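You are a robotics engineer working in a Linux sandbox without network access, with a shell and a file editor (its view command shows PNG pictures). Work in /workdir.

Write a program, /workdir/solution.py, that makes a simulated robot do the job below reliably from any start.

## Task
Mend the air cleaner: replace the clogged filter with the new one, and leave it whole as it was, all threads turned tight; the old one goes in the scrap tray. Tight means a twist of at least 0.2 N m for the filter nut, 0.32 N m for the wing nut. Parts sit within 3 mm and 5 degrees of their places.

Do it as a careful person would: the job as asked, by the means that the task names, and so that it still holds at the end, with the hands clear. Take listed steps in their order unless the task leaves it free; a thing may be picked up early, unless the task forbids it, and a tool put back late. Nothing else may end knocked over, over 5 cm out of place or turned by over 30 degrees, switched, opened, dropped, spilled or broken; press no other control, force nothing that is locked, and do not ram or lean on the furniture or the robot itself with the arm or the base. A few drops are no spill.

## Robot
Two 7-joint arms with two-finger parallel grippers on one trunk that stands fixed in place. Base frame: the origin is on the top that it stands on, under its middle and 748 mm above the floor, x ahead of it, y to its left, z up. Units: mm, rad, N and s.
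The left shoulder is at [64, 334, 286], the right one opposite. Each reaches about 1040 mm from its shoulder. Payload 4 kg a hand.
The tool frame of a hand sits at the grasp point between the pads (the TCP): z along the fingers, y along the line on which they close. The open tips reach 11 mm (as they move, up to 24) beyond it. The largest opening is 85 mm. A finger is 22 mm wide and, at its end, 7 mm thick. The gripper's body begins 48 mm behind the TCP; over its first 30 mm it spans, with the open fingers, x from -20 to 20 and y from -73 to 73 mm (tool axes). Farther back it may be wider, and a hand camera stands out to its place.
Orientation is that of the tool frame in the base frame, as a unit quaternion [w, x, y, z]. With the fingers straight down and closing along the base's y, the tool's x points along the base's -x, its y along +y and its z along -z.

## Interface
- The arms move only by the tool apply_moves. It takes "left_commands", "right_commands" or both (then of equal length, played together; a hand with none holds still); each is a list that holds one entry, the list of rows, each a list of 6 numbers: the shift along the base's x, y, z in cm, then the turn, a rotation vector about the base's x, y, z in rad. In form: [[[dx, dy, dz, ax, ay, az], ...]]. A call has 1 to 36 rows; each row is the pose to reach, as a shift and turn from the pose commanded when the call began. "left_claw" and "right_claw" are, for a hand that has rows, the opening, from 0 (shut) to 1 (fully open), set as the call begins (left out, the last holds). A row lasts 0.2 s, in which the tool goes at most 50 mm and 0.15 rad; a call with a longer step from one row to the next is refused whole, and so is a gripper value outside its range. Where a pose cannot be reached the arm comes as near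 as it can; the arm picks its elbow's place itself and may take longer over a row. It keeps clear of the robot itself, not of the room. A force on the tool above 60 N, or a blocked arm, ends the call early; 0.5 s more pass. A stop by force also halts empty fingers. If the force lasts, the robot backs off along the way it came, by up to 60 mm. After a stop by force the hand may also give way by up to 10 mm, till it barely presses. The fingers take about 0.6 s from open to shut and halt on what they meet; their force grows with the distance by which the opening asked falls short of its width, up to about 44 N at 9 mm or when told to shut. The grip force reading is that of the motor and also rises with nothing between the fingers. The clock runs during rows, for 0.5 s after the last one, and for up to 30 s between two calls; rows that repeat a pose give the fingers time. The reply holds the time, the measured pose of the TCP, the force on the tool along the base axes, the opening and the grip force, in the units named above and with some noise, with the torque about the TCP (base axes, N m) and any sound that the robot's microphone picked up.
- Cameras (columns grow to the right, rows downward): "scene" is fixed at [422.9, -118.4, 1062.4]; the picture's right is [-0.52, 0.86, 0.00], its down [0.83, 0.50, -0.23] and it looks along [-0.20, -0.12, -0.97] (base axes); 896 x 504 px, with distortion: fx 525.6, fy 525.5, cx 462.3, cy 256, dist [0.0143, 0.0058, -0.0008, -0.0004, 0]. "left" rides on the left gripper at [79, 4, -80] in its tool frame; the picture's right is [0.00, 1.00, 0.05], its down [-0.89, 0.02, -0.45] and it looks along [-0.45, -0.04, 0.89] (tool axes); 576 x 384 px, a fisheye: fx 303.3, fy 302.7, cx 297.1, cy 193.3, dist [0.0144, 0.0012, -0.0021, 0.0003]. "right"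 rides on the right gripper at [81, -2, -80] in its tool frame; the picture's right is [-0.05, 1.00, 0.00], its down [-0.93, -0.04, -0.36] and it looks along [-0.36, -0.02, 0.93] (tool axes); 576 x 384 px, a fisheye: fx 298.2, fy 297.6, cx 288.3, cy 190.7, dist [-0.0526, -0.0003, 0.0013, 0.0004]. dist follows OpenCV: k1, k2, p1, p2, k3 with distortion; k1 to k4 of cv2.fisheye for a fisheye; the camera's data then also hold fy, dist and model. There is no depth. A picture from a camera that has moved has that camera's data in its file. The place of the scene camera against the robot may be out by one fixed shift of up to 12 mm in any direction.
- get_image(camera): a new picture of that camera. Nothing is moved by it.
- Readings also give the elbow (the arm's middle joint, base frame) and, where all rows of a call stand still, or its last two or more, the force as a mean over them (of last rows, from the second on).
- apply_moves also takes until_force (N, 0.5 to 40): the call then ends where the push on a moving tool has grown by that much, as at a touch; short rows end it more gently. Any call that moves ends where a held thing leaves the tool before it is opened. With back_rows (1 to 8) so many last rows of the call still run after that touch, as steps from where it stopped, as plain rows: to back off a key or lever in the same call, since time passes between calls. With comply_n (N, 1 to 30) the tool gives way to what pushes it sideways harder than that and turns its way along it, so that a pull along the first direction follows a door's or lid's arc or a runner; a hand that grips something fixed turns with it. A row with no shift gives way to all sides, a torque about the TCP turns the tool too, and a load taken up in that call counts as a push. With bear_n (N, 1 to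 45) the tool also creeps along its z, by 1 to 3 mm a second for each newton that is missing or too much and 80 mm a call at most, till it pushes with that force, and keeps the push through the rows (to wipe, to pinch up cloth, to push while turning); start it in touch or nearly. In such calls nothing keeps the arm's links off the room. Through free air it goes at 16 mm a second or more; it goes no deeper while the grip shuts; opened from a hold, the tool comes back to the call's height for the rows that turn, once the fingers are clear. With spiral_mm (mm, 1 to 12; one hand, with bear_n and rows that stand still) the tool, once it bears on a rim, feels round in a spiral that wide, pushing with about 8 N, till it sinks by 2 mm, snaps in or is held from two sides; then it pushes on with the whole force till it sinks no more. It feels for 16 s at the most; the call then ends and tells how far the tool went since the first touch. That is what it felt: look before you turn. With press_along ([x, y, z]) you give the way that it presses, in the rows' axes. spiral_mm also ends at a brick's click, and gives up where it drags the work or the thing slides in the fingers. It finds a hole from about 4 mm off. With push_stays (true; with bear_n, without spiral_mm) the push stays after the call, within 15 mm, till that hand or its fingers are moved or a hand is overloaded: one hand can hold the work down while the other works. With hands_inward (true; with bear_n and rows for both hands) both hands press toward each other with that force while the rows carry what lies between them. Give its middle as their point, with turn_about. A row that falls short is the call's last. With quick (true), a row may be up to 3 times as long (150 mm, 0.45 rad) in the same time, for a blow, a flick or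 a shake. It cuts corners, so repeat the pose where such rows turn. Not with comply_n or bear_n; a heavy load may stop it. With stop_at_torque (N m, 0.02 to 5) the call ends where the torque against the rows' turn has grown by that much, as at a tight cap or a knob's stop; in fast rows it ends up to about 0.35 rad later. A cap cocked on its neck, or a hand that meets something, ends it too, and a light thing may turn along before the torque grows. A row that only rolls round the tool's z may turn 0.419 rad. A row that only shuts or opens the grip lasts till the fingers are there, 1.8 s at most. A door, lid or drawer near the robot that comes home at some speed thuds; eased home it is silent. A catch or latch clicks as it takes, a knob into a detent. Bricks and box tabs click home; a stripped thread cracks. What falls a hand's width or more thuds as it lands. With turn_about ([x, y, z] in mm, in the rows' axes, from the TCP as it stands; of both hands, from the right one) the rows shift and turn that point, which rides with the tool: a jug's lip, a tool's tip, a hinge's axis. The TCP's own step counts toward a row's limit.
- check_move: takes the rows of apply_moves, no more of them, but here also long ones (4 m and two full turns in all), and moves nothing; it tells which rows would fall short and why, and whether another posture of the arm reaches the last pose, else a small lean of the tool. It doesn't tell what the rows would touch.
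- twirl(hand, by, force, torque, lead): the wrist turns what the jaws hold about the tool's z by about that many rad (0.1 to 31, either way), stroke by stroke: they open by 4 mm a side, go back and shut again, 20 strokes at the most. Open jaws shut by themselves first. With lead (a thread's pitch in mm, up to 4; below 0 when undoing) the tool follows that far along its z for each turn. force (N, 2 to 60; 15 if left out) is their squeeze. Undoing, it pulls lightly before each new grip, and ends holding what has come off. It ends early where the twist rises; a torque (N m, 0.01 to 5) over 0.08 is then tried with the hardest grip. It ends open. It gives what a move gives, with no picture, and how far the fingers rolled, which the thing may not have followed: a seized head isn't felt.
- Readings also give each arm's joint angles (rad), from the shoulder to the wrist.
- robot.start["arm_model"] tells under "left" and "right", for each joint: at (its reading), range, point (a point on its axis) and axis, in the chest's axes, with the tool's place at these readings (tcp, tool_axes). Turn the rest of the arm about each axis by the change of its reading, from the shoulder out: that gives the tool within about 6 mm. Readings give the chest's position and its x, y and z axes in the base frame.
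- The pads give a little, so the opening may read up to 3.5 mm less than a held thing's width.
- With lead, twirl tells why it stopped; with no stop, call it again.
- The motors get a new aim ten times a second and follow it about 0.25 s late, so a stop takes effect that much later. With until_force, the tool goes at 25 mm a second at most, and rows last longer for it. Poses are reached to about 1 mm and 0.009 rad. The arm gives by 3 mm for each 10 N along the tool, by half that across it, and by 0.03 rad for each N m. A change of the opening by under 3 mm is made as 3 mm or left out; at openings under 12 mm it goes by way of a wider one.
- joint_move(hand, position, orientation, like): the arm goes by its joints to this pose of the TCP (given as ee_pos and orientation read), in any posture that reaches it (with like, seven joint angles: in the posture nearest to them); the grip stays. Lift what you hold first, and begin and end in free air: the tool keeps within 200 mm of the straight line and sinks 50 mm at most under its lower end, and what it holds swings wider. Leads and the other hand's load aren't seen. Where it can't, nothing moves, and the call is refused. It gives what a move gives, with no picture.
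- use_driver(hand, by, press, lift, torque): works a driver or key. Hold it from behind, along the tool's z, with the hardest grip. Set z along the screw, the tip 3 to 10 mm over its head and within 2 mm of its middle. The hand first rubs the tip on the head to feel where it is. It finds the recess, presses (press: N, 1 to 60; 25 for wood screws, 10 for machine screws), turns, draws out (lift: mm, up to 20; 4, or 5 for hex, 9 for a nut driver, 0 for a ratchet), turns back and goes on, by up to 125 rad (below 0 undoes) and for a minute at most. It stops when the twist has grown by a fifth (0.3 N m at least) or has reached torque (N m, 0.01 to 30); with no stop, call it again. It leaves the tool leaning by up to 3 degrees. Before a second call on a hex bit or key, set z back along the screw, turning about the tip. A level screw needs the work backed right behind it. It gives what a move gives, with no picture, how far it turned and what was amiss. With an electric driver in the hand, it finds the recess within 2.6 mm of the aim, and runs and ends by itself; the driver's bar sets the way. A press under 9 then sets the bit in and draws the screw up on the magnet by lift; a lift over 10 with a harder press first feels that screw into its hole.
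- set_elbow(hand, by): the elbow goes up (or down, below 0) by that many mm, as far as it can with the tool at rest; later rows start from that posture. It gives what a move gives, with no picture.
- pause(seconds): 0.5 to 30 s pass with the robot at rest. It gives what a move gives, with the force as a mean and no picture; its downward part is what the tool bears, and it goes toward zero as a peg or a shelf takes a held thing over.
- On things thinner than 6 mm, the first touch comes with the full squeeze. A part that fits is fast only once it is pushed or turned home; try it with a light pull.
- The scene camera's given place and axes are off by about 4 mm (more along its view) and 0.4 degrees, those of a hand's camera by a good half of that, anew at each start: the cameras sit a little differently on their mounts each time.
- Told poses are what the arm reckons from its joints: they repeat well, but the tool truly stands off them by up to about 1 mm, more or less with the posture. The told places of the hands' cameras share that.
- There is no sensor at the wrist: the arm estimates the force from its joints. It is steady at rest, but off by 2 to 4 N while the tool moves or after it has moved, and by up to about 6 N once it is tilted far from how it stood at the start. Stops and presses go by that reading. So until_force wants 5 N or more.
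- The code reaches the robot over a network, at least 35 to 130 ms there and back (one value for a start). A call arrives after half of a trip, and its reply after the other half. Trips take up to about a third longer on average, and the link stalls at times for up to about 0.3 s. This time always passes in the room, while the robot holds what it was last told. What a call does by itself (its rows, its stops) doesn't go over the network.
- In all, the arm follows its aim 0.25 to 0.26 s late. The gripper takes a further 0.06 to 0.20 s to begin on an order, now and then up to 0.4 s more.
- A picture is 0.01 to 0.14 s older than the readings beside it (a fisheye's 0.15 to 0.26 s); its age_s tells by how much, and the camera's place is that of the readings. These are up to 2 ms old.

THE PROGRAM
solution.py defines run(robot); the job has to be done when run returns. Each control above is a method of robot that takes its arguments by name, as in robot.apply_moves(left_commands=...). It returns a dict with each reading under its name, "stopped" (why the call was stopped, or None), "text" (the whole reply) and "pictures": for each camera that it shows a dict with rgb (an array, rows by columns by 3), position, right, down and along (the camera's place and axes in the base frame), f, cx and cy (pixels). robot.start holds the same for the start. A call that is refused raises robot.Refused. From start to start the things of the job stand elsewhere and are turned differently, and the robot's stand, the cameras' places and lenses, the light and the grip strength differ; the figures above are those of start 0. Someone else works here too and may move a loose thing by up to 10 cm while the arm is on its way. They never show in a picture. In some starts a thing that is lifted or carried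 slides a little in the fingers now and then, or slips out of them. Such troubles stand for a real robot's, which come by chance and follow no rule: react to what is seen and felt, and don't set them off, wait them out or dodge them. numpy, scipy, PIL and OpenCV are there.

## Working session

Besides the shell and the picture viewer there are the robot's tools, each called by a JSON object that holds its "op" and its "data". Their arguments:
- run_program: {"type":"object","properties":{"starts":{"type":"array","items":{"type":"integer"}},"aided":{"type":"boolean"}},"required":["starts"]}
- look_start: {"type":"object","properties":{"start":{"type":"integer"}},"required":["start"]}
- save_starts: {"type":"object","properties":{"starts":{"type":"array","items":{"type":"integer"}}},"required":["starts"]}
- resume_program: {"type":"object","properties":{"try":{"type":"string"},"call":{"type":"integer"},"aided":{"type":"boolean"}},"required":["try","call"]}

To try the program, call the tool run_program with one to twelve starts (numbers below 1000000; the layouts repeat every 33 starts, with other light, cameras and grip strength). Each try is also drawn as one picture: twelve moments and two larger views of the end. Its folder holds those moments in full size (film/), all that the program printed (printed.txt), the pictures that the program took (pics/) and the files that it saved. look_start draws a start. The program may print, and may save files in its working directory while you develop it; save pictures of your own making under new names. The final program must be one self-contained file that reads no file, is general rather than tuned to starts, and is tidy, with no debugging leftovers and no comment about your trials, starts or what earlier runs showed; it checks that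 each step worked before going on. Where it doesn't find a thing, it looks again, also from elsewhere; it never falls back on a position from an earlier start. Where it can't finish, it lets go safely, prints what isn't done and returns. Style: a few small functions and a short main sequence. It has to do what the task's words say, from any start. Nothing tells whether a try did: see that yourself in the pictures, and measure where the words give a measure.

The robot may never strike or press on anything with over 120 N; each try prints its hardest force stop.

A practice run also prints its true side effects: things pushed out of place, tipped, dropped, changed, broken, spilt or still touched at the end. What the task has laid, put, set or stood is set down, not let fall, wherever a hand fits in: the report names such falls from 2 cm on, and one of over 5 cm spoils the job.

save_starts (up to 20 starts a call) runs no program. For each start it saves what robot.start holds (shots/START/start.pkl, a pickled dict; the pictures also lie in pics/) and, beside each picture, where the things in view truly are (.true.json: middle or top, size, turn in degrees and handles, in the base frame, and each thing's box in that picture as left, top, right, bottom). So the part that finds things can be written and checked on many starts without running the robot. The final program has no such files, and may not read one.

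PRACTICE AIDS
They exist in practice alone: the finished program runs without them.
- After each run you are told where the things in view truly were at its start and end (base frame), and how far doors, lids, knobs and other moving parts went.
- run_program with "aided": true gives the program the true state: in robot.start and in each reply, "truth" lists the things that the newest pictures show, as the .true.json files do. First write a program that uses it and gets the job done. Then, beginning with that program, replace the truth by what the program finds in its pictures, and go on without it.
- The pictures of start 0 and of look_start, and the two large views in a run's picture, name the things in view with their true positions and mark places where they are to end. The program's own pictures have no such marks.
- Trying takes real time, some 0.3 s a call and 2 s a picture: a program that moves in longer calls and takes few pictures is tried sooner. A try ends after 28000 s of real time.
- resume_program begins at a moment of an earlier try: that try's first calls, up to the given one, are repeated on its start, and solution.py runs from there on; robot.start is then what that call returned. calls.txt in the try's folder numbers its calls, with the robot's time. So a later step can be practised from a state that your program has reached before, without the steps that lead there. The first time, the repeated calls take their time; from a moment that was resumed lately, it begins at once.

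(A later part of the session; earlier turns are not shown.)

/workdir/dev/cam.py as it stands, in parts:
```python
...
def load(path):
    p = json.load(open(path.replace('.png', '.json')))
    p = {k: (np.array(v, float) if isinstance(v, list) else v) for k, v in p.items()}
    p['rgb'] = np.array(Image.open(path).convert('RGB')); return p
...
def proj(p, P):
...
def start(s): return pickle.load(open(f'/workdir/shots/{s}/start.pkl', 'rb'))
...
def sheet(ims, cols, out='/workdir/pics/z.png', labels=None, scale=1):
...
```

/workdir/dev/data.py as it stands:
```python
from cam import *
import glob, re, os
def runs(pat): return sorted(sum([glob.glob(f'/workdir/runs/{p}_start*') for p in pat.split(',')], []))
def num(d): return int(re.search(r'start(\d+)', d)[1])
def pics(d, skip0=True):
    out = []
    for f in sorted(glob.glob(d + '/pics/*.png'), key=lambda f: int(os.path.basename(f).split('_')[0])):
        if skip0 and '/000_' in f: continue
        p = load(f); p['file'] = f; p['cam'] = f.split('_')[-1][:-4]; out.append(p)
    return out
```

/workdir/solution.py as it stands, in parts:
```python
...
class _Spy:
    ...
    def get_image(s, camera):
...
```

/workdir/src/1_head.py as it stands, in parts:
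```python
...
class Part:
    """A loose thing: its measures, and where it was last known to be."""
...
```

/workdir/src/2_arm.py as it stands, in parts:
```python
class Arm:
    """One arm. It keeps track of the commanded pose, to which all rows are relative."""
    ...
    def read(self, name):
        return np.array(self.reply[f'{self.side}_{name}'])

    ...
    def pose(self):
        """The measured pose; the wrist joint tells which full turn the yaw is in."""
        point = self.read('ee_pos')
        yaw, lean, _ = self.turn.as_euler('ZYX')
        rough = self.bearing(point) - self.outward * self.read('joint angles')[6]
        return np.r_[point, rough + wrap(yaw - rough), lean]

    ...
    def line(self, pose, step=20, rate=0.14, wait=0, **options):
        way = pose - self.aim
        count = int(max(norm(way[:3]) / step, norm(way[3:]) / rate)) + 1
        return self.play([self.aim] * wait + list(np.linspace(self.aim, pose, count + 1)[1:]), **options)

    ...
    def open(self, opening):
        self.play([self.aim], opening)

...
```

{"op": "run_program", "data": {"starts": [106,116,120,129,130,112], "aided": true}}

```text
start 106: the program ran to its end; ended at 636 s after 347 calls; force stops 0; side effects: cleaner knob is still touched; picture: runs/013_start106/film.png
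truly, at the start (base frame, mm): new filter middle [260.0, 57.0, 23.0], turned 34.0 degrees; filter cover middle [139.0, 106.0, 86.0], turned -95.0 degrees; wing nut middle [139.0, 106.0, 141.0], turned 8.0 degrees; cleaner scrap top [242.0, -79.0, -2.0], turned -95.0 degrees; leaflet middle [477.0, 154.0, 125.0], turned -97.0 degrees; scrap tray middle [242.0, -79.0, 12.0], turned -95.0 degrees
truly, at the end (base frame, mm): new filter middle [139.0, 106.0, 70.0], turned 47.0 degrees; filter cover middle [138.0, 106.0, 86.0], turned -94.0 degrees; wing nut middle [139.0, 106.0, 147.0], turned -14.0 degrees; clogged filter middle [242.0, -78.0, 27.0], turned -117.0 degrees; cleaner scrap top [242.0, -79.0, -2.0], turned -95.0 degrees; scrap tray middle [242.0, -79.0, 12.0], turned -95.0 degrees; leaflet middle [477.0, 154.0, 125.0], turned -97.0 degrees
FAIL Trouble('the right arm stopped: stopped in row 2 (right hand): it sank and bears again, or is held from two sides; the commanded pose is now the measured one')

start 116: the program ran to its end; ended at 339 s after 174 calls; force stops 0; side effects: cleaner nut is still touched; picture: runs/013_start116/film.png
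truly, at the start (base frame, mm): new filter middle [220.0, 385.0, 28.0], turned 139.0 degrees; filter cover middle [121.0, 164.0, 91.0], turned -85.0 degrees; wing nut middle [121.0, 164.0, 147.0], turned -85.0 degrees; cleaner scrap top [139.0, -148.0, 3.0], turned -83.0 degrees; leaflet middle [428.0, 75.0, 122.0], turned -102.0 degrees; scrap tray middle [139.0, -148.0, 16.0], turned -83.0 degrees
truly, at the end (base frame, mm): new filter middle [220.0, 385.0, 28.0], turned 139.0 degrees; filter cover middle [286.0, -285.0, 45.0], turned -150.0 degrees; filter nut middle [144.0, 197.0, 166.0], turned -20.0 degrees; wing nut middle [240.0, 16.0, 9.0], turned 63.0 degrees; clogged filter middle [121.0, 164.0, 75.0], turned -85.0 degrees; cleaner scrap top [139.0, -148.0, 3.0], turned -83.0 degrees; leaflet middle [428.0, 75.0, 122.0], turned -102.0 degrees; scrap tray middle [139.0, -148.0, 16.0], turned -83.0 degrees
FAIL Trouble('the right arm stopped: out of reach')

start 120: the program ran to its end; ended at 229 s after 121 calls; force stops 0; side effects: cleaner cover on the floor; picture: runs/013_start120/film.png
truly, at the start (base frame, mm): new filter middle [144.0, -246.0, 24.0], turned -70.0 degrees; filter cover middle [216.0, 90.0, 85.0], turned 89.0 degrees; wing nut middle [216.0, 90.0, 139.0], turned 89.0 degrees; cleaner scrap top [250.0, 388.0, -1.0], turned 93.0 degrees
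truly, at the end (base frame, mm): new filter middle [144.0, -246.0, 24.0], turned -70.0 degrees; filter cover middle [442.0, -330.0, 36.0], turned 32.0 degrees; filter nut middle [216.0, 90.0, 105.0], turned 89.0 degrees; wing nut middle [255.0, -181.0, 5.0], turned 20.0 degrees; clogged filter middle [216.0, 90.0, 69.0], turned 89.0 degrees; cleaner scrap top [250.0, 388.0, -1.0], turned 93.0 degrees
FAIL Trouble('the filter cover slipped out of the hand')

start 129: the program ran to its end; ended at 356 s after 179 calls; force stops 0; side effects: none; picture: runs/013_start129/film.png
truly, at the start (base frame, mm): new filter middle [80.0, 150.0, 21.0], turned 84.0 degrees; filter cover middle [155.0, -66.0, 84.0], turned -85.0 degrees; wing nut middle [155.0, -66.0, 140.0], turned -85.0 degrees; cleaner scrap top [239.0, -375.0, -5.0], turned -132.0 degrees; leaflet middle [470.0, -79.0, 134.0], turned -101.0 degrees; scrap tray middle [239.0, -375.0, 9.0], turned -132.0 degrees
truly, at the end (base frame, mm): 
FAIL Trouble('the filter nut slipped out of the hand')

start 130: the program ran to its end; ended at 163 s after 82 calls; force stops 0; side effects: cleaner knob is still touched; picture: runs/013_start130/film.png
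truly, at the start (base frame, mm): new filter middle [257.0, 183.0, 25.0], turned 119.0 degrees; filter cover middle [126.0, 166.0, 96.0], turned -95.0 degrees; wing nut middle [126.0, 166.0, 159.0], turned 79.0 degrees; cleaner scrap top [165.0, -73.0, -3.0], turned -81.0 degrees; leaflet middle [467.0, 256.0, 124.0], turned -84.0 degrees; scrap tray middle [165.0, -73.0, 10.0], turned -81.0 degrees
truly, at the end (base frame, mm): new filter middle [257.0, 183.0, 25.0], turned 119.0 degrees; filter cover middle [127.0, 166.0, 96.0], turned -94.0 degrees; wing nut middle [144.0, 200.0, 185.0], turned -32.0 degrees; cleaner scrap top [165.0, -73.0, -3.0], turned -81.0 degrees; scrap tray middle [165.0, -73.0, 10.0], turned -81.0 degrees; leaflet middle [467.0, 256.0, 124.0], turned -84.0 degrees
FAIL Trouble('the right arm stopped: out of reach')

start 112: the program ran to its end; ended at 704 s after 360 calls; force stops 0; side effects: none; picture: runs/013_start112/film.png
truly, at the start (base frame, mm): new filter middle [160.0, -202.0, 25.0], turned 81.0 degrees; filter cover middle [165.0, 140.0, 89.0], turned 86.0 degrees; wing nut middle [165.0, 140.0, 145.0], turned 122.0 degrees; cleaner scrap top [262.0, 389.0, 1.0], turned 61.0 degrees; scrap tray middle [262.0, 389.0, 15.0], turned 61.0 degrees
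truly, at the end (base frame, mm): new filter middle [166.0, 141.0, 72.0], turned 111.0 degrees; filter cover middle [165.0, 140.0, 89.0], turned 86.0 degrees; wing nut middle [279.0, -38.0, 6.0], turned 41.0 degrees; clogged filter middle [263.0, 389.0, 30.0], turned 153.0 degrees
FAIL Trouble('the fingers did not get the wing nut')
```

```bash
cd /workdir/runs; cut -c1-150 013_start106/log.txt | sed -n '10,45p;76,104p'
```

```text
10 PIC survey/look
11 34 r measure/go p=270.0 194.4 129.9 y=1.19 F=0 0 0 Tz=0.06 w=0.0
12 36 r measure/feel_top/to_height p=270.4 195.2 48.8 y=1.19 F=-0 -1 0 Tz=-0.20 w=0.0
13 38 r measure/feel_top/touch p=269.5 195.0 18.4 y=1.19 F=1 -0 1 Tz=0.09 w=0.0 TOUCH
14 39 r measure/feel_top/to_height p=270.4 194.7 28.0 y=1.19 F=0 0 -2 Tz=-0.01 w=0.0
15 42 r measure/go p=138.8 105.5 220.8 y=0.70 F=0 0 -1 Tz=0.01 w=85.3
16 PIC measure/look
17 45 r measure/line p=139.0 105.7 220.7 y=0.70 F=0 0 -1 Tz=0.02 w=0.0
18 46 r measure/feel_top/to_height p=139.4 106.2 205.1 y=0.70 F=0 -0 1 Tz=0.10 w=0.0
19 48 r measure/feel_top/touch p=139.1 106.2 174.8 y=0.70 F=1 0 1 Tz=0.06 w=0.0 TOUCH
20 49 r measure/feel_top/to_height p=138.8 105.8 184.8 y=0.70 F=1 -0 -2 Tz=-0.15 w=0.0
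21 50 r measure/to_height p=139.0 105.8 200.8 y=0.70 F=1 -1 -2 Tz=-0.01 w=85.3
22 check right hand would fall short: row 26, 27, 28, 29, 30, 31, 32, 33 (row 26: the arm would meet the robot's body; 
23 check every row is in reach
24 53 r measure/line p=139.9 105.7 200.6 y=2.91 F=0 0 -1 Tz=-0.18 w=85.3
25 54 r measure p=139.5 105.7 200.8 y=2.90 F=0 -0 -0 Tz=-0.19 w=85.3
26 PIC measure/look
27 55 r measure/line p=139.2 106.3 201.5 y=1.33 F=1 0 -0 Tz=0.08 w=85.3
28 56 r measure p=139.6 106.2 201.2 y=1.33 F=0 0 -0 Tz=0.06 w=85.3
29 PIC measure/look
30 58 r measure/line p=138.6 106.4 201.0 y=-0.24 F=-0 0 -1 Tz=-0.08 w=85.3
31 59 r measure p=138.7 106.1 201.0 y=-0.24 F=-1 -1 -1 Tz=-0.06 w=85.3
32 PIC measure/look
33 61 r put_aside/take_off/go p=139.2 106.4 200.8 y=0.14 F=1 0 -1 Tz=-0.02 w=14.5
34 62 r take_off/feel_top/to_height p=138.9 106.2 182.4 y=0.14 F=1 -1 1 Tz=0.01 w=14.5
35 64 r take_off/feel_top/touch p=138.6 106.0 171.2 y=0.14 F=-0 -2 1 Tz=-0.02 w=14.5 TOUCH
36 64 r take_off/feel_top/to_height p=139.0 106.4 181.4 y=0.14 F=0 -1 -2 Tz=-0.01 w=14.5
37 66 r put_aside/take_off/open p=139.3 106.3 181.0 y=0.14 F=0 -1 -1 Tz=0.01 w=56.5
38 PIC put_aside/take_off/look wing nut c=139 106 141 foot=132.0 yaw=8.0 tilt=0
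39 68 r put_aside/take_off/touch p=139.1 105.9 153.8 y=0.14 F=1 -1 1 Tz=0.15 w=56.5
40 69 r put_aside/take_off/grasp p=139.4 106.2 155.7 y=0.14 F=-1 -1 3 Tz=0.04 w=17.2
41 72 r take_off/unscrew/line p=138.3 106.2 156.2 y=2.90 F=-2 -2 3 Tz=-0.03 w=17.2
42 72 r unscrew/is_free/to_height p=138.3 106.2 156.2 y=2.90 F=-2 1 -10 Tz=-0.02 w=17.2
43 76 r take_off/unscrew/line p=138.6 106.2 154.0 y=-0.25 F=-0 -1 -1 Tz=0.04 w=55.6
44 78 r take_off/unscrew/grasp p=138.7 106.0 155.8 y=-0.24 F=-0 -2 2 Tz=-0.03 w=17.2
45 81 r take_off/unscrew/line p=138.7 106.0 156.2 y=2.91 F=-0 -2 2 Tz=-0.14 w=17.2
76 153 r take_off/unscrew/grasp p=139.1 105.9 158.4 y=-0.24 F=1 -0 -1 Tz=0.03 w=17.2
77 156 r take_off/unscrew/line p=138.3 106.2 158.8 y=2.90 F=1 -0 -0 Tz=-0.08 w=17.2
78 157 r unscrew/is_free/to_height p=138.4 106.2 158.8 y=2.90 F=1 2 -11 Tz=-0.03 w=17.2
79 161 r take_off/unscrew/line p=138.6 106.2 158.5 y=-0.24 F=1 -2 -1 Tz=0.01 w=55.6
80 163 r take_off/unscrew/grasp p=138.7 106.1 158.4 y=-0.24 F=1 -2 -1 Tz=0.00 w=17.2
81 166 r take_off/unscrew/line p=138.7 106.1 158.8 y=2.90 F=-0 -2 -0 Tz=0.06 w=17.2
82 167 r unscrew/is_free/to_height p=138.6 106.1 158.8 y=2.90 F=0 1 -11 Tz=0.10 w=17.2
83 171 r take_off/unscrew/line p=138.5 105.6 159.5 y=-0.24 F=1 -2 0 Tz=0.04 w=56.1
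84 172 r take_off/unscrew/grasp p=138.8 105.8 159.2 y=-0.24 F=1 -1 -0 Tz=-0.03 w=17.2
85 175 r take_off/unscrew/line p=139.1 106.2 159.7 y=2.91 F=-0 -2 -0 Tz=0.03 w=17.2
86 176 r unscrew/is_free/to_height p=139.3 105.8 163.7 y=2.90 F=-0 -1 -2 Tz=0.03 w=17.2
87 PIC put_aside/take_off/look wing nut c=139 106 151 foot=141.0 yaw=-12.0 tilt=0
88 177 r put_aside/take_off/to_height p=138.6 106.3 178.6 y=2.90 F=0 0 -2 Tz=0.06 w=17.2
89 PIC put_aside/take_off/look wing nut c=139 106 166 foot=156.0 yaw=-12.0 tilt=0
90 181 r put_aside/set_down/go p=225.4 315.4 178.4 y=1.32 F=-0 -1 -1 Tz=0.03 w=17.2
91 PIC put_aside/set_down/look wing nut c=225 315 166 foot=156.0 yaw=-103.0 tilt=0
92 183 r put_aside/set_down/to_height p=225.5 314.9 39.7 y=1.32 F=1 0 0 Tz=0.10 w=17.2
93 185 r put_aside/set_down/touch p=224.9 314.6 18.8 y=1.32 F=0 -0 2 Tz=0.02 w=17.2 TOUCH
94 186 r put_aside/set_down/open p=224.9 314.6 18.6 y=1.32 F=1 -0 1 Tz=0.00 w=55.6
95 188 r put_aside/set_down/to_height p=224.6 314.9 65.3 y=1.32 F=0 0 -2 Tz=0.01 w=55.6
96 189 r put_aside/set_down/open p=224.6 314.9 65.2 y=1.32 F=1 0 -2 Tz=0.00 w=85.3
97 PIC set_down/locate/look wing nut c=225 314 4 foot=-6.0 yaw=-103.0 tilt=0
98 192 r put_aside/take_off/go p=138.7 105.3 200.9 y=1.33 F=0 0 -0 Tz=0.01 w=13.7
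99 193 r take_off/feel_top/to_height p=138.8 106.5 163.3 y=1.33 F=-0 -1 0 Tz=-0.08 w=13.7
100 195 r take_off/feel_top/touch p=139.0 106.1 155.8 y=1.33 F=0 -1 1 Tz=0.07 w=13.7 TOUCH
101 195 r take_off/feel_top/to_height p=138.7 105.4 165.4 y=1.33 F=1 -1 -3 Tz=-0.15 w=13.7
102 196 r put_aside/take_off/open p=138.8 105.6 166.0 y=1.33 F=0 -0 -2 Tz=-0.06 w=68.0
103 PIC put_aside/take_off/look filter cover c=139 107 86 foot=41.0 yaw=-95.0 tilt=0
104 199 r put_aside/take_off/touch p=138.6 106.3 135.4 y=1.33 F=1 0 1 Tz=0.13 w=68.0
```

```bash
cd /workdir/runs; for s in 116 120 129 130 112 106; do echo == $s; grep -E '^[0-9]' 013_start$s/log.txt | tail -n 6 | cut -c1-420; done
```

```text
== 116
169 335 r take_off/unscrew/line p=121.7 163.7 137.8 y=2.91 F=0 0 -0 Tz=0.02 w=25.6
170 335 r unscrew/is_free/to_height p=122.1 164.2 141.4 y=2.90 F=1 0 -2 Tz=-0.04 w=25.6
171 PIC put_aside/take_off/look filter nut c=122 164 124 foot=116.0 yaw=3.0 tilt=0
172 337 r put_aside/take_off/to_height p=121.6 164.0 183.9 y=2.90 F=1 1 -2 Tz=-0.09 w=25.6
173 PIC put_aside/take_off/look filter nut c=122 164 167 foot=159.0 yaw=3.0 tilt=0
174 339 r put_aside/set_down/go p=144.7 197.1 183.3 y=2.50 F=1 1 -0 Tz=0.09 w=25.6 right hand out of reach, approached as far as the arm can: row 5 (row 5: the arm would meet the other arm; short by 12.0 mm and 0.122 rad)
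== 120
116 222 r put_aside/take_off/touch p=215.4 89.9 133.4 y=1.21 F=-1 -1 1 Tz=0.12 w=67.7
117 224 r put_aside/take_off/grasp p=214.8 89.7 133.3 y=1.21 F=-1 -1 1 Tz=0.09 w=43.2
118 PIC put_aside/take_off/look filter cover c=215 89 85 foot=41.0 yaw=90.0 tilt=0
119 226 r put_aside/take_off/to_height p=214.7 89.6 242.7 y=1.21 F=-1 -1 -2 Tz=-0.02 w=43.2
120 PIC put_aside/take_off/look filter cover c=215 89 194 foot=150.0 yaw=90.0 tilt=0
121 229 r put_aside/set_down/go p=329.8 -120.7 242.4 y=0.61 F=-0 -1 -0 Tz=-0.05 w=0.0 heard: thud stopped in row 10 (right hand): the held thing left the tool; the commanded pose is now the measured one
== 129
174 350 l take_off/unscrew/line p=155.3 -66.1 129.0 y=0.24 F=0 -2 -1 Tz=0.06 w=25.6
175 351 l unscrew/is_free/to_height p=155.1 -65.8 132.9 y=0.24 F=2 -1 -2 Tz=0.13 w=25.6
176 PIC put_aside/take_off/look filter nut c=155 -66 115 foot=107.0 yaw=91.0 tilt=0
177 353 l put_aside/take_off/to_height p=155.9 -66.1 177.1 y=0.24 F=-0 -1 -3 Tz=-0.03 w=25.6
178 PIC put_aside/take_off/look filter nut c=156 -66 159 foot=152.0 yaw=91.0 tilt=0
179 356 l put_aside/set_down/go p=219.4 -165.7 176.3 y=-0.76 F=0 -0 -1 Tz=-0.02 w=0.0 heard: thud stopped in row 9 (left hand): the held thing left the tool; the commanded pose is now the measured one
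== 130
77 159 r take_off/unscrew/line p=126.4 165.7 174.4 y=2.90 F=2 1 -2 Tz=-0.08 w=19.2
78 160 r unscrew/is_free/to_height p=126.1 165.7 178.1 y=2.90 F=2 0 -3 Tz=-0.10 w=19.2
79 PIC put_aside/take_off/look wing nut c=126 166 168 foot=157.0 yaw=-12.0 tilt=0
80 161 r put_aside/take_off/to_height p=126.3 165.6 196.3 y=2.90 F=1 -2 -2 Tz=-0.10 w=19.2
81 PIC put_aside/take_off/look wing nut c=126 166 186 foot=175.0 yaw=-12.0 tilt=0
82 163 r put_aside/set_down/go p=144.0 199.6 195.4 y=2.56 F=1 -0 -3 Tz=-0.11 w=19.2 right hand out of reach, approached as far as the arm can: row 4 (row 4: the arm would meet the other arm; short by 6.0 mm and 0.052 rad)
== 112
355 PIC pick/locate/look wing nut c=239 -119 6 foot=-4.0 yaw=50.0 tilt=0
356 698 r put_on/pick/open p=238.5 -118.7 67.1 y=0.88 F=-1 2 -1 Tz=0.11 w=56.5
357 699 r put_on/pick/align p=238.5 -118.7 67.0 y=0.88 F=-1 2 -1 Tz=0.12 w=56.5
358 700 r put_on/pick/align p=238.7 -119.6 51.6 y=0.87 F=1 -2 0 Tz=0.16 w=56.5
359 702 r put_on/pick/touch p=238.9 -119.2 21.6 y=0.88 F=1 -1 2 Tz=0.24 w=56.5
360 704 r put_on/pick/grasp p=239.0 -119.3 21.7 y=0.87 F=-0 -0 2 Tz=0.23 w=0.0
== 106
342 PIC put_on/look wing nut c=139 106 162 foot=153.0 yaw=-14.0 tilt=0
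343 626 r put_on/align p=138.9 106.0 179.1 y=2.91 F=1 -0 -1 Tz=0.10 w=17.2
344 627 r put_on/align p=138.9 105.9 179.0 y=2.89 F=0 -0 -1 Tz=0.12 w=17.2
345 629 r put_on/touch p=138.9 106.0 163.2 y=2.89 F=2 0 1 Tz=0.13 w=17.2 TOUCH
346 PIC put_on/look wing nut c=139 106 147 foot=137.0 yaw=-14.0 tilt=0
347 636 r put_on p=138.8 106.0 163.2 y=2.89 F=0 1 0 Tz=0.11 w=17.2 the right tool went since the first touch: [0.0, 0.0, 0.0] stopped in row 2 (right hand): it sank and bears again, or is held from two sides; the commanded pose is now the measured one
```

View /workdir/runs/013_start129/film.png

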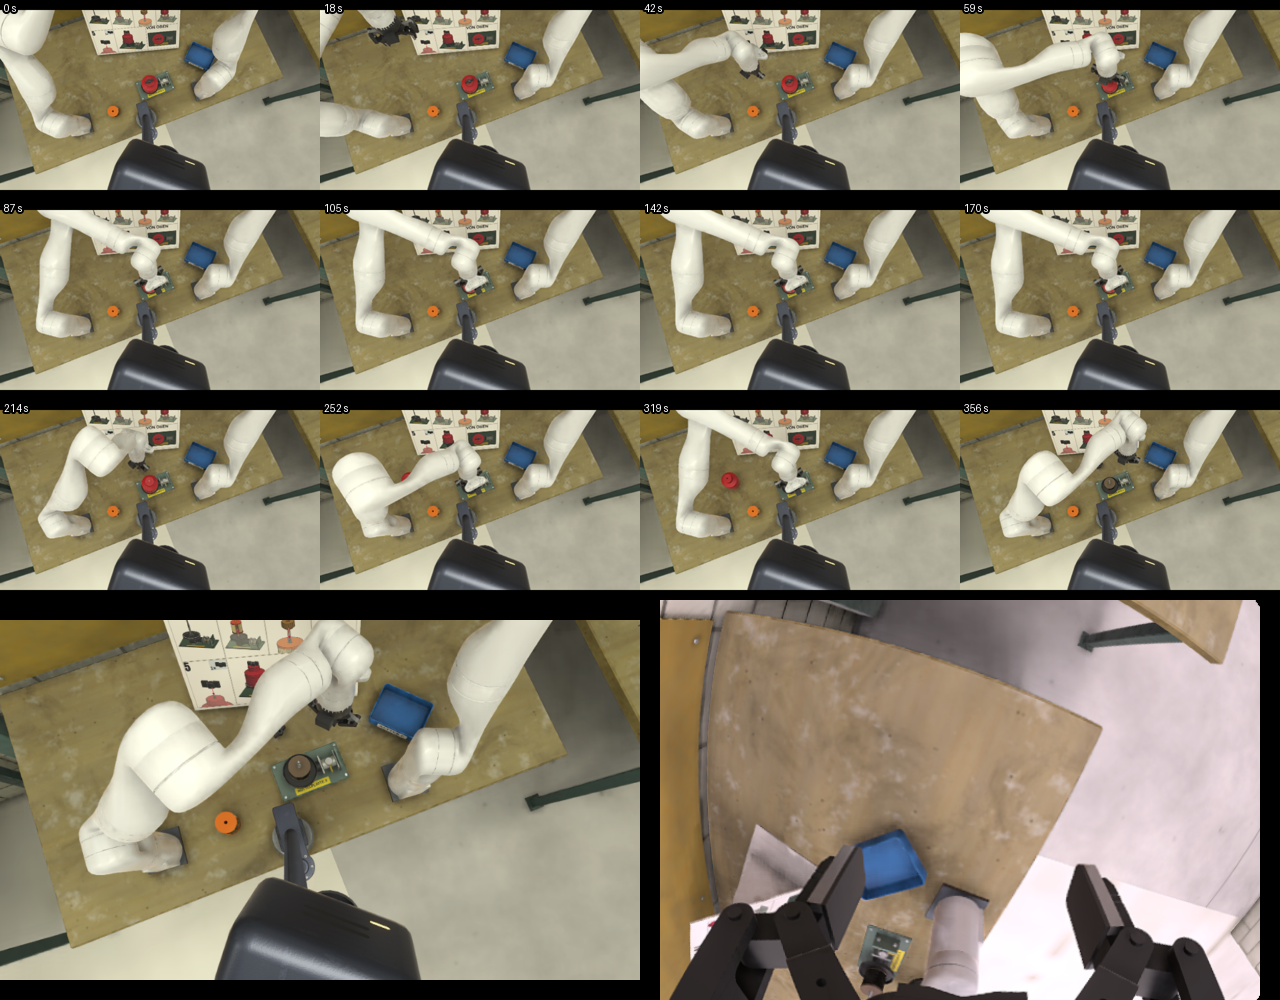

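```bash
cd /workdir/runs; cat 013_start120/printed.txt; grep -E '^[0-9]' 013_start106/log.txt | grep -v -E 'unscrew|align' | sed -n '/scrap/,$p' | cut -c1-135 | awk 'NR>38' | grep -v -E 'to_height|grasp' | head -90
```

```text
FAIL Trouble('the filter cover slipped out of the hand')
228 412 r put_on/feel_top/touch p=138.5 105.6 122.8 y=1.32 F=1 0 1 Tz=0.12 w=14.1 TOUCH
230 415 r put_on/pick/go p=165.2 240.2 200.3 y=1.39 F=1 -1 -1 Tz=-0.02 w=85.3
231 PIC pick/locate/look filter nut c=165 240 2 foot=-6.0 yaw=-110.0 tilt=0
232 417 r put_on/pick/line p=165.2 240.4 65.5 y=1.39 F=-0 -1 -0 Tz=0.10 w=85.3
233 PIC pick/locate/look filter nut c=165 240 2 foot=-6.0 yaw=-110.0 tilt=0
234 418 r put_on/pick/open p=165.2 240.2 65.5 y=1.39 F=-0 -0 -1 Tz=0.11 w=56.1
237 422 r put_on/pick/touch p=164.7 240.1 20.3 y=1.39 F=1 0 0 Tz=0.03 w=56.1
239 PIC put_on/pick/look filter nut c=165 241 2 foot=-6.0 yaw=-110.0 tilt=0
240 428 r put_on/go p=138.8 105.7 178.3 y=2.90 F=1 -0 -2 Tz=0.02 w=25.6
241 PIC put_on/look filter nut c=138 106 160 foot=152.0 yaw=-23.0 tilt=0
244 432 r put_on/touch p=139.5 105.9 133.0 y=2.90 F=0 0 -2 Tz=0.11 w=25.6 TOUCH
245 PIC put_on/look filter nut c=139 106 115 foot=107.0 yaw=-23.0 tilt=0
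246 438 r put_on/screw_on/line p=138.5 106.1 132.3 y=-0.24 F=-2 -4 4 Tz=0.18 w=25.6
247 PIC put_on/screw_on/look filter nut c=139 106 114 foot=106.0 yaw=157.0 tilt=0
249 443 r put_on/screw_on/line p=139.6 105.7 130.8 y=2.91 F=0 -1 -0 Tz=0.00 w=56.5
251 448 r put_on/screw_on/line p=138.3 106.4 129.7 y=-0.24 F=-2 -1 -1 Tz=0.15 w=25.6
252 452 r put_on/screw_on/line p=139.4 106.4 130.0 y=2.90 F=-1 -1 -1 Tz=0.09 w=56.1
254 456 r put_on/screw_on/line p=138.3 106.0 129.2 y=-0.25 F=-2 -2 -2 Tz=0.12 w=25.6
255 460 r put_on/screw_on/line p=139.3 106.1 129.3 y=2.90 F=1 0 -1 Tz=0.02 w=56.1
257 467 r put_on/screw_on/line p=138.4 106.0 128.5 y=-0.24 F=-2 -1 0 Tz=0.01 w=25.2
258 471 r put_on/screw_on/line p=139.5 106.2 128.4 y=2.90 F=1 1 -0 Tz=0.01 w=56.1
260 476 r put_on/screw_on/line p=138.7 106.0 127.8 y=-0.24 F=-3 0 0 Tz=0.12 w=25.2
261 480 r put_on/screw_on/line p=139.7 106.6 128.0 y=2.90 F=1 -1 -1 Tz=0.02 w=56.1
263 485 r put_on/screw_on/line p=138.2 106.3 127.1 y=-0.25 F=-3 -1 -0 Tz=0.05 w=25.2
264 488 r put_on/screw_on/line p=139.8 105.6 127.5 y=2.90 F=-0 0 -1 Tz=0.09 w=56.1
266 493 r put_on/screw_on/line p=138.4 106.2 126.6 y=-0.25 F=-2 -1 0 Tz=0.08 w=25.2
267 497 r put_on/screw_on/line p=139.6 105.8 127.3 y=2.90 F=0 -0 -1 Tz=0.05 w=55.6
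269 502 r put_on/screw_on/line p=137.9 106.3 126.2 y=-0.25 F=-3 -2 1 Tz=0.03 w=25.2
270 506 r put_on/screw_on/line p=139.6 105.8 126.4 y=2.90 F=0 1 -0 Tz=-0.02 w=55.6
272 511 r put_on/screw_on/line p=138.1 106.3 125.6 y=-0.25 F=-2 -2 -1 Tz=-0.05 w=25.2
273 515 r put_on/screw_on/line p=139.1 105.9 126.4 y=2.91 F=1 1 -1 Tz=0.08 w=55.6
275 520 r put_on/screw_on/line p=138.1 106.2 125.2 y=-0.25 F=-3 -0 0 Tz=0.00 w=25.2
276 524 r put_on/screw_on/line p=139.8 106.0 125.2 y=2.91 F=0 0 -0 Tz=0.02 w=55.6
278 529 r put_on/screw_on/line p=138.1 106.2 124.8 y=-0.25 F=-1 -2 -1 Tz=0.00 w=25.2
279 533 r put_on/screw_on/line p=139.6 105.7 125.8 y=2.90 F=0 1 1 Tz=0.00 w=55.6
281 539 r put_on/screw_on/line p=138.1 106.3 124.4 y=-0.25 F=-2 -0 -0 Tz=0.06 w=25.2
282 542 r put_on/screw_on/line p=139.4 106.2 124.6 y=2.90 F=0 -0 -1 Tz=-0.06 w=56.1
284 548 r put_on/screw_on/line p=137.9 106.3 123.9 y=-0.25 F=-1 0 -1 Tz=0.19 w=25.2
285 552 r put_on/screw_on/line p=139.5 106.5 123.8 y=2.90 F=-0 -0 -0 Tz=0.08 w=55.6
287 557 r put_on/screw_on/line p=138.4 106.2 123.0 y=-0.21 F=-2 -0 1 Tz=0.15 w=25.2 TORQUE
288 558 r screw_on/tighten/line p=138.4 106.2 122.9 y=-0.23 F=-0 2 -0 Tz=0.43 w=25.2
289 PIC screw_on/tighten/look filter nut c=139 106 106 foot=99.0 yaw=-28.0 tilt=0
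290 562 r put_on/screw_on/line p=139.8 106.0 126.4 y=2.91 F=-0 -0 -0 Tz=0.09 w=55.6
292 564 r put_on/screw_on/line p=139.6 105.9 126.8 y=2.87 F=3 0 2 Tz=0.10 w=25.2 TORQUE
293 564 r screw_on/tighten/line p=139.5 105.9 126.7 y=2.85 F=3 -1 2 Tz=0.71 w=25.2
294 PIC screw_on/tighten/look filter nut c=139 106 106 foot=99.0 yaw=-31.0 tilt=0
295 565 r screw_on/tighten/line p=139.5 105.9 126.6 y=2.81 F=0 -0 -1 Tz=0.06 w=25.2
296 PIC screw_on/tighten/look filter nut c=139 106 106 foot=99.0 yaw=-33.0 tilt=0
297 566 r screw_on/tighten/line p=139.4 105.8 126.5 y=2.78 F=3 2 1 Tz=0.51 w=25.2
298 PIC screw_on/tighten/look filter nut c=139 106 106 foot=99.0 yaw=-35.0 tilt=0
299 567 r screw_on/tighten/line p=139.4 105.8 126.4 y=2.73 F=0 -2 -1 Tz=0.51 w=25.2
300 PIC screw_on/tighten/look filter nut c=139 106 106 foot=99.0 yaw=-37.0 tilt=0
301 568 r put_on/open p=139.4 105.8 126.4 y=2.72 F=0 0 -1 Tz=-0.10 w=56.1
303 PIC put_on/look filter nut c=139 106 106 foot=99.0 yaw=-37.0 tilt=0
304 571 r put_on/line p=138.5 105.6 200.8 y=2.72 F=1 1 -2 Tz=0.12 w=14.1
306 574 r put_on/feel_top/touch p=138.1 105.3 138.4 y=2.72 F=-1 -0 1 Tz=0.04 w=14.1 TOUCH
308 580 r put_on/pick/go p=285.5 -270.4 200.3 y=0.27 F=1 2 -1 Tz=0.14 w=85.3
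309 PIC pick/locate/look filter cover c=286 -270 40 foot=-6.0 yaw=-156.0 tilt=0
310 582 r put_on/pick/line p=285.5 -270.3 133.6 y=0.27 F=1 0 -1 Tz=0.03 w=85.3
311 PIC pick/locate/look filter cover c=286 -270 40 foot=-6.0 yaw=-156.0 tilt=0
312 583 r put_on/pick/open p=285.1 -270.2 134.3 y=0.27 F=0 0 -1 Tz=0.01 w=68.5
315 586 r put_on/pick/touch p=286.8 -269.6 89.2 y=0.26 F=0 -0 2 Tz=0.06 w=68.5
317 PIC put_on/pick/look filter cover c=286 -270 40 foot=-6.0 yaw=-156.0 tilt=0
318 594 r put_on/go p=139.5 106.4 246.8 y=1.33 F=1 -1 -0 Tz=0.09 w=43.7
319 PIC put_on/look filter cover c=139 106 197 foot=152.0 yaw=-94.0 tilt=0
322 602 r put_on/touch p=138.7 105.7 135.7 y=1.33 F=1 -0 0 Tz=0.09 w=43.7 TOUCH
323 PIC put_on/look filter cover c=138 105 86 foot=41.0 yaw=-94.0 tilt=0
324 603 r put_on/open p=138.7 105.6 135.7 y=1.33 F=1 -0 -0 Tz=0.10 w=68.5
326 PIC put_on/look filter cover c=138 105 86 foot=41.0 yaw=-94.0 tilt=0
327 606 r put_on/line p=138.9 105.9 200.6 y=1.33 F=-0 -0 -1 Tz=-0.10 w=14.5
329 609 r put_on/feel_top/touch p=138.1 106.5 155.5 y=1.33 F=1 0 -0 Tz=0.22 w=14.5 TOUCH
331 612 r put_on/pick/go p=225.9 313.8 201.4 y=1.34 F=-0 -1 -1 Tz=-0.11 w=85.3
332 PIC pick/locate/look wing nut c=225 314 4 foot=-6.0 yaw=-103.0 tilt=0
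333 614 r put_on/pick/line p=225.2 313.8 65.2 y=1.34 F=1 -0 -0 Tz=0.05 w=85.3
334 PIC pick/locate/look wing nut c=225 314 4 foot=-6.0 yaw=-103.0 tilt=0
335 616 r put_on/pick/open p=225.0 313.4 65.1 y=1.34 F=2 -1 -1 Tz=0.06 w=56.5
338 619 r put_on/pick/touch p=224.6 314.4 20.6 y=1.34 F=-0 -0 1 Tz=0.09 w=56.5
340 PIC put_on/pick/look wing nut c=225 314 4 foot=-6.0 yaw=-103.0 tilt=0
341 626 r put_on/go p=138.8 106.0 179.3 y=2.91 F=1 -0 -1 Tz=0.09 w=17.2
342 PIC put_on/look wing nut c=139 106 162 foot=153.0 yaw=-14.0 tilt=0
345 629 r put_on/touch p=138.9 106.0 163.2 y=2.89 F=2 0 1 Tz=0.13 w=17.2 TOUCH
346 PIC put_on/look wing nut c=139 106 147 foot=137.0 yaw=-14.0 tilt=0
347 636 r put_on p=138.8 106.0 163.2 y=2.89 F=0 1 0 Tz=0.11 w=17.2 the right tool went since the first touch: [0.0, 0.0, 0.0] stopped i
```

```bash
cd /workdir; sed -n '121p' runs/013_start120/calls.txt | cut -c1-300;  sed -n '179p' runs/013_start129/calls.txt | cut -c1-300
cat src/1_head.py src/2_arm.py > solution.py; cat >> solution.py <<'E'
def run(robot):
    print('arm_model' in robot.start)
    robot.start.setdefault('arm_model', {'left': {'point': [[60, 330, 0]]}, 'right': {'point': [[60, -330, 0]]}})
    right = robot.start['right_grip_width'] < 80
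    a = Arm(robot, 'right' if right else 'left'); name = 'filter cover' if right else 'filter nut'
    to = np.array([330, -200, a.aim[2], 0.5, 0] if right else [255, -220, a.aim[2], -1.2, 0])
    a.load = Part(name, 1, 1, 20)
    try: a.line(to, step=12, rate=0.1)
    except Trouble as e: print(e)
    print(a.reply['clock'], a.pose.round(1))
    for k in range(5):
        r = robot.get_image(camera=a.side)
        print([(t['centre'], t['tilt'], t['yaw']) for t in r['truth'] if t['name'] == name])
        if k == 1: a.open(85)
        elif k: robot.pause(seconds=0.7)
E
```

```text
121 229.0 s apply_moves
179 355.7 s apply_moves
```

{"op": "resume_program", "data": {"try": "013_start120", "call": 120, "aided": true}}

```text
start 120: the program ran to its end; ended at 236 s after 10 calls; force stops 0; side effects: none; picture: runs/014_start120/film.png
truly, at the start (base frame, mm): new filter middle [144.0, -246.0, 24.0], turned -70.0 degrees; filter cover middle [216.0, 90.0, 85.0], turned 89.0 degrees; wing nut middle [216.0, 90.0, 139.0], turned 89.0 degrees; cleaner scrap top [250.0, 388.0, -1.0], turned 93.0 degrees
truly, at the end (base frame, mm): new filter middle [144.0, -246.0, 24.0], turned -70.0 degrees; filter cover middle [291.0, -340.0, 34.0], turned -15.0 degrees; filter nut middle [216.0, 90.0, 105.0], turned 89.0 degrees; wing nut middle [255.0, -181.0, 5.0], turned 20.0 degrees; clogged filter middle [216.0, 90.0, 69.0], turned 89.0 degrees; cleaner scrap top [250.0, 388.0, -1.0], turned 93.0 degrees
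True
the filter cover slipped out of the hand
230.4 [ 291.6 -102.1  242.9    0.7   -0. ]
[([326.0, -273.0, 47.0], 145, -5.0)]
[([322.0, -283.0, 44.0], 133, -6.0)]
[([291.0, -340.0, 34.0], 90, -15.0)]
[([291.0, -340.0, 34.0], 90, -15.0)]
[([291.0, -340.0, 34.0], 90, -15.0)]
```

{"op": "resume_program", "data": {"try": "013_start129", "call": 178, "aided": true}}

```text
start 129: the program ran to its end; ended at 362 s after 10 calls; force stops 0; side effects: none; picture: runs/015_start129/film.png
truly, at the start (base frame, mm): new filter middle [80.0, 150.0, 21.0], turned 84.0 degrees; filter cover middle [155.0, -66.0, 84.0], turned -85.0 degrees; wing nut middle [155.0, -66.0, 140.0], turned -85.0 degrees; cleaner scrap top [239.0, -375.0, -5.0], turned -132.0 degrees; leaflet middle [470.0, -79.0, 134.0], turned -101.0 degrees; scrap tray middle [239.0, -375.0, 9.0], turned -132.0 degrees
truly, at the end (base frame, mm): new filter middle [80.0, 150.0, 21.0], turned 84.0 degrees; filter cover middle [270.0, 225.0, 37.0], turned -36.0 degrees; filter nut middle [305.0, -208.0, 5.0], turned 60.0 degrees; wing nut middle [285.0, -46.0, 1.0], turned 122.0 degrees; clogged filter middle [155.0, -66.0, 68.0], turned -85.0 degrees; cleaner scrap top [239.0, -375.0, -5.0], turned -132.0 degrees; leaflet middle [470.0, -79.0, 134.0], turned -101.0 degrees; scrap tray middle [239.0, -375.0, 9.0], turned -132.0 degrees
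True
the filter nut slipped out of the hand
355.7 [ 215.2 -159.7  177.1   -0.6    0. ]
[([303.0, -206.0, 5.0], 90, 60.0)]
[([305.0, -208.0, 5.0], 90, 60.0)]
[([305.0, -208.0, 5.0], 90, 60.0)]
[([305.0, -208.0, 5.0], 90, 60.0)]
[([305.0, -208.0, 5.0], 90, 60.0)]
```

```bash
cd /workdir/dev; cat >> data.py <<'E'
def views(d):
    out=[]
    for l in open(d+'/views.jsonl'):
        v=json.loads(l); v['file']=f"{d}/pics/{v['n']:03d}_{v['cam']}.png"; v['T']={t['name']:t for t in v['truth']}; out.append(v)
    return out
def crop(p,P,r,size=300):
    c=proj(p,P); k=p['f']/np.linalg.norm(np.array(P)-p['position'])*r; s=size/2/k
    return cv2.warpAffine(p['rgb'],np.array([[s,0,size/2-s*c[0]],[0,s,size/2-s*c[1]]]),(size,size),flags=cv2.INTER_CUBIC)
E
python - <<'E'
from data import *
ims=[];lab=[]
p=pics(runs('014')[0])[-1]; ims.append(crop(p,[291,-340,34],90)); lab.append('lying')
p=pics(runs('015')[0])[-1]; ims.append(crop(p,[305,-208,5],50)); lab.append('lying')
for d in runs('013'):
    for v in views(d):
        if v['where'].startswith('set_down/locate') or (v['part']=='new filter' and v['where'].startswith('pick/locate') and v['ee_pos'][2]<150):
            t=v['T'][v['part']]; ims.append(crop(load(v['file']),t['centre'],max(t['size'])*0.85)); lab.append(f"{num(d)} {v['n']}")
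sheet(ims,6,labels=lab)
E
```

```text
Traceback (most recent call last):
  File "<stdin>", line 8, in <module>
  File "/workdir/dev/cam.py", line 5, in load
    p = json.load(open(path.replace('.png', '.json')))
                  ~~~~^^^^^^^^^^^^^^^^^^^^^^^^^^^^^^^
FileNotFoundError: [Errno 2] No such file or directory: '/workdir/runs/013_start106/pics/097_right.json'
```

View /workdir/pics/z.png

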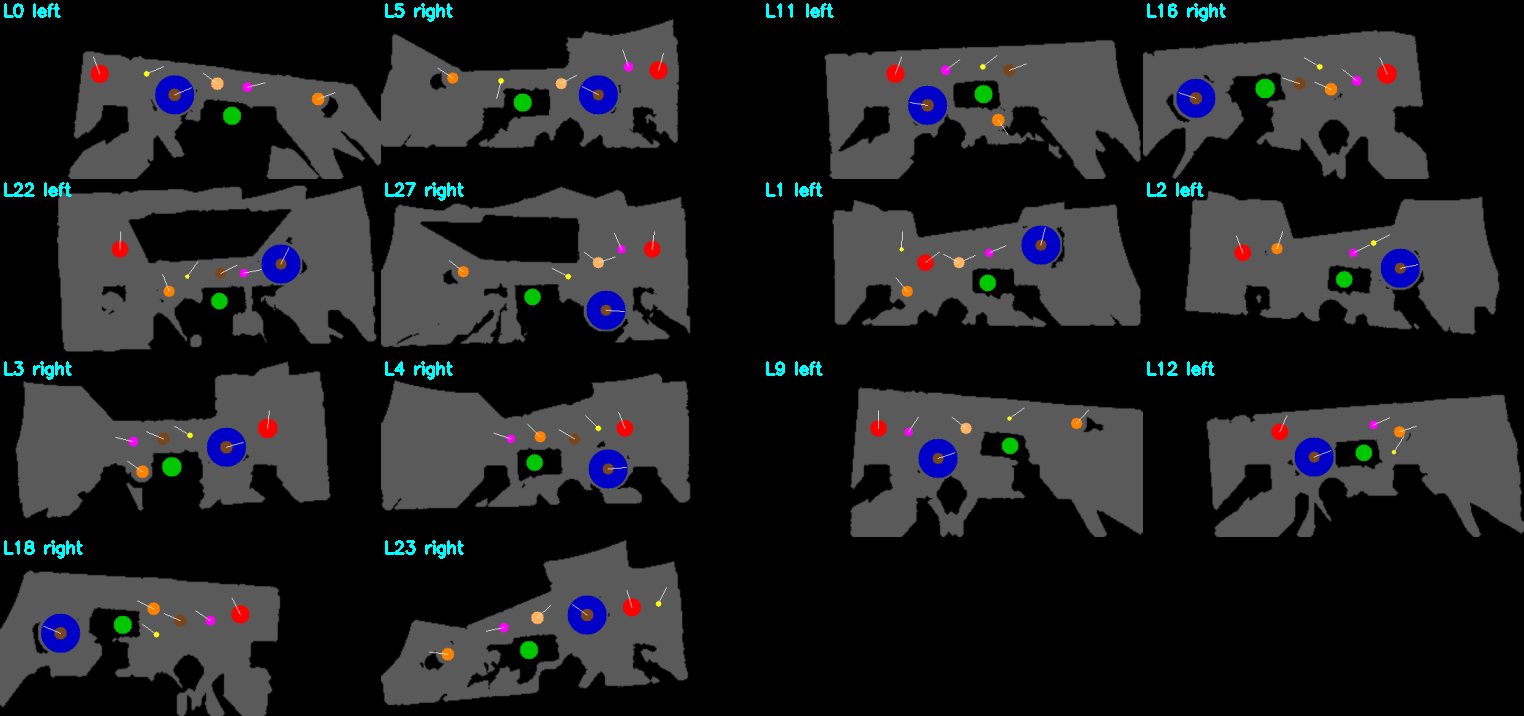

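```bash
cd /workdir/runs; ls 013_start106/pics | grep png | tr '\n' ' '; echo; python -c "
import json
print([json.loads(l)['n'] for l in open('013_start106/views.jsonl')])"; du -sh 013_start106; df -h /workdir | tail -1
```

```text
000_left.png 000_right.png 000_scene.png 003_left.png 006_right.png 010_left.png 015_right.png 023_right.png 035_right.png 038_right.png 042_right.png 049_right.png 111_right.png 113_right.png 116_right.png 122_right.png 129_right.png 132_right.png 135_right.png 137_right.png 144_right.png 150_right.png 211_right.png 213_right.png 215_right.png 222_right.png 228_right.png 231_right.png 233_right.png 235_right.png 237_right.png 244_right.png 246_right.png 248_right.png 254_right.png 257_right.png 261_right.png 264_right.png 270_right.png 273_right.png 279_right.png 281_right.png 285_right.png 287_right.png 334_right.png 339_right.png 341_right.png 343_right.png 345_right.png 348_right.png 355_right.png 357_right.png 363_right.png 365_right.png 369_right.png 372_right.png 379_right.png 381_right.png 387_right.png 389_right.png 393_right.png 
[2, 4, 7, 10, 16, 26, 29, 32, 38, 87, 89, 91, 97, 103, 106, 108, 110, 116, 122, 175, 177, 179, 185, 191, 194, 196, 198, 200, 206, 208, 210, 216, 218, 222, 225, 231, 233, 239, 241, 245, 247, 289, 294, 296, 298, 300, 303, 309, 311, 317, 319, 323, 326, 332, 334, 340, 342, 346]
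22M	013_start106
/dev/vda        252G  1.9G   80G   3% /
```

```bash
cd /workdir/dev; python - <<'E'
s=open('data.py').read()
s=s.replace("""    for l in open(d+'/views.jsonl'):
        v=json.loads(l); v['file']=f"{d}/pics/{v['n']:03d}_{v['cam']}.png";""","""    fs=[f for f in sorted(glob.glob(d + '/pics/*.png'), key=lambda f: int(os.path.basename(f).split('_')[0]))]
    L=open(d+'/views.jsonl').readlines()
    for l,f in zip(L,fs[len(fs)-len(L):]):
        v=json.loads(l); v['file']=f;""")
open('data.py','w').write(s)
E
python - <<'E'
from data import *
ims=[];lab=[]
p=pics(runs('014')[0])[-1]; ims.append(crop(p,[291,-340,34],90)); lab.append('lying')
p=pics(runs('015')[0])[-1]; ims.append(crop(p,[305,-208,5],50)); lab.append('lying')
for d in runs('013'):
    for v in views(d):
        if v['where'].startswith('set_down/locate') or (v['part']=='new filter' and v['where'].startswith('pick/locate') and v['ee_pos'][2]<150):
            t=v['T'][v['part']]; ims.append(crop(load(v['file']),t['centre'],max(t['size'])*0.85)); lab.append(f"{num(d)} {v['n']}")
sheet(ims,6,labels=lab)
E
```

```text
(no output)
```

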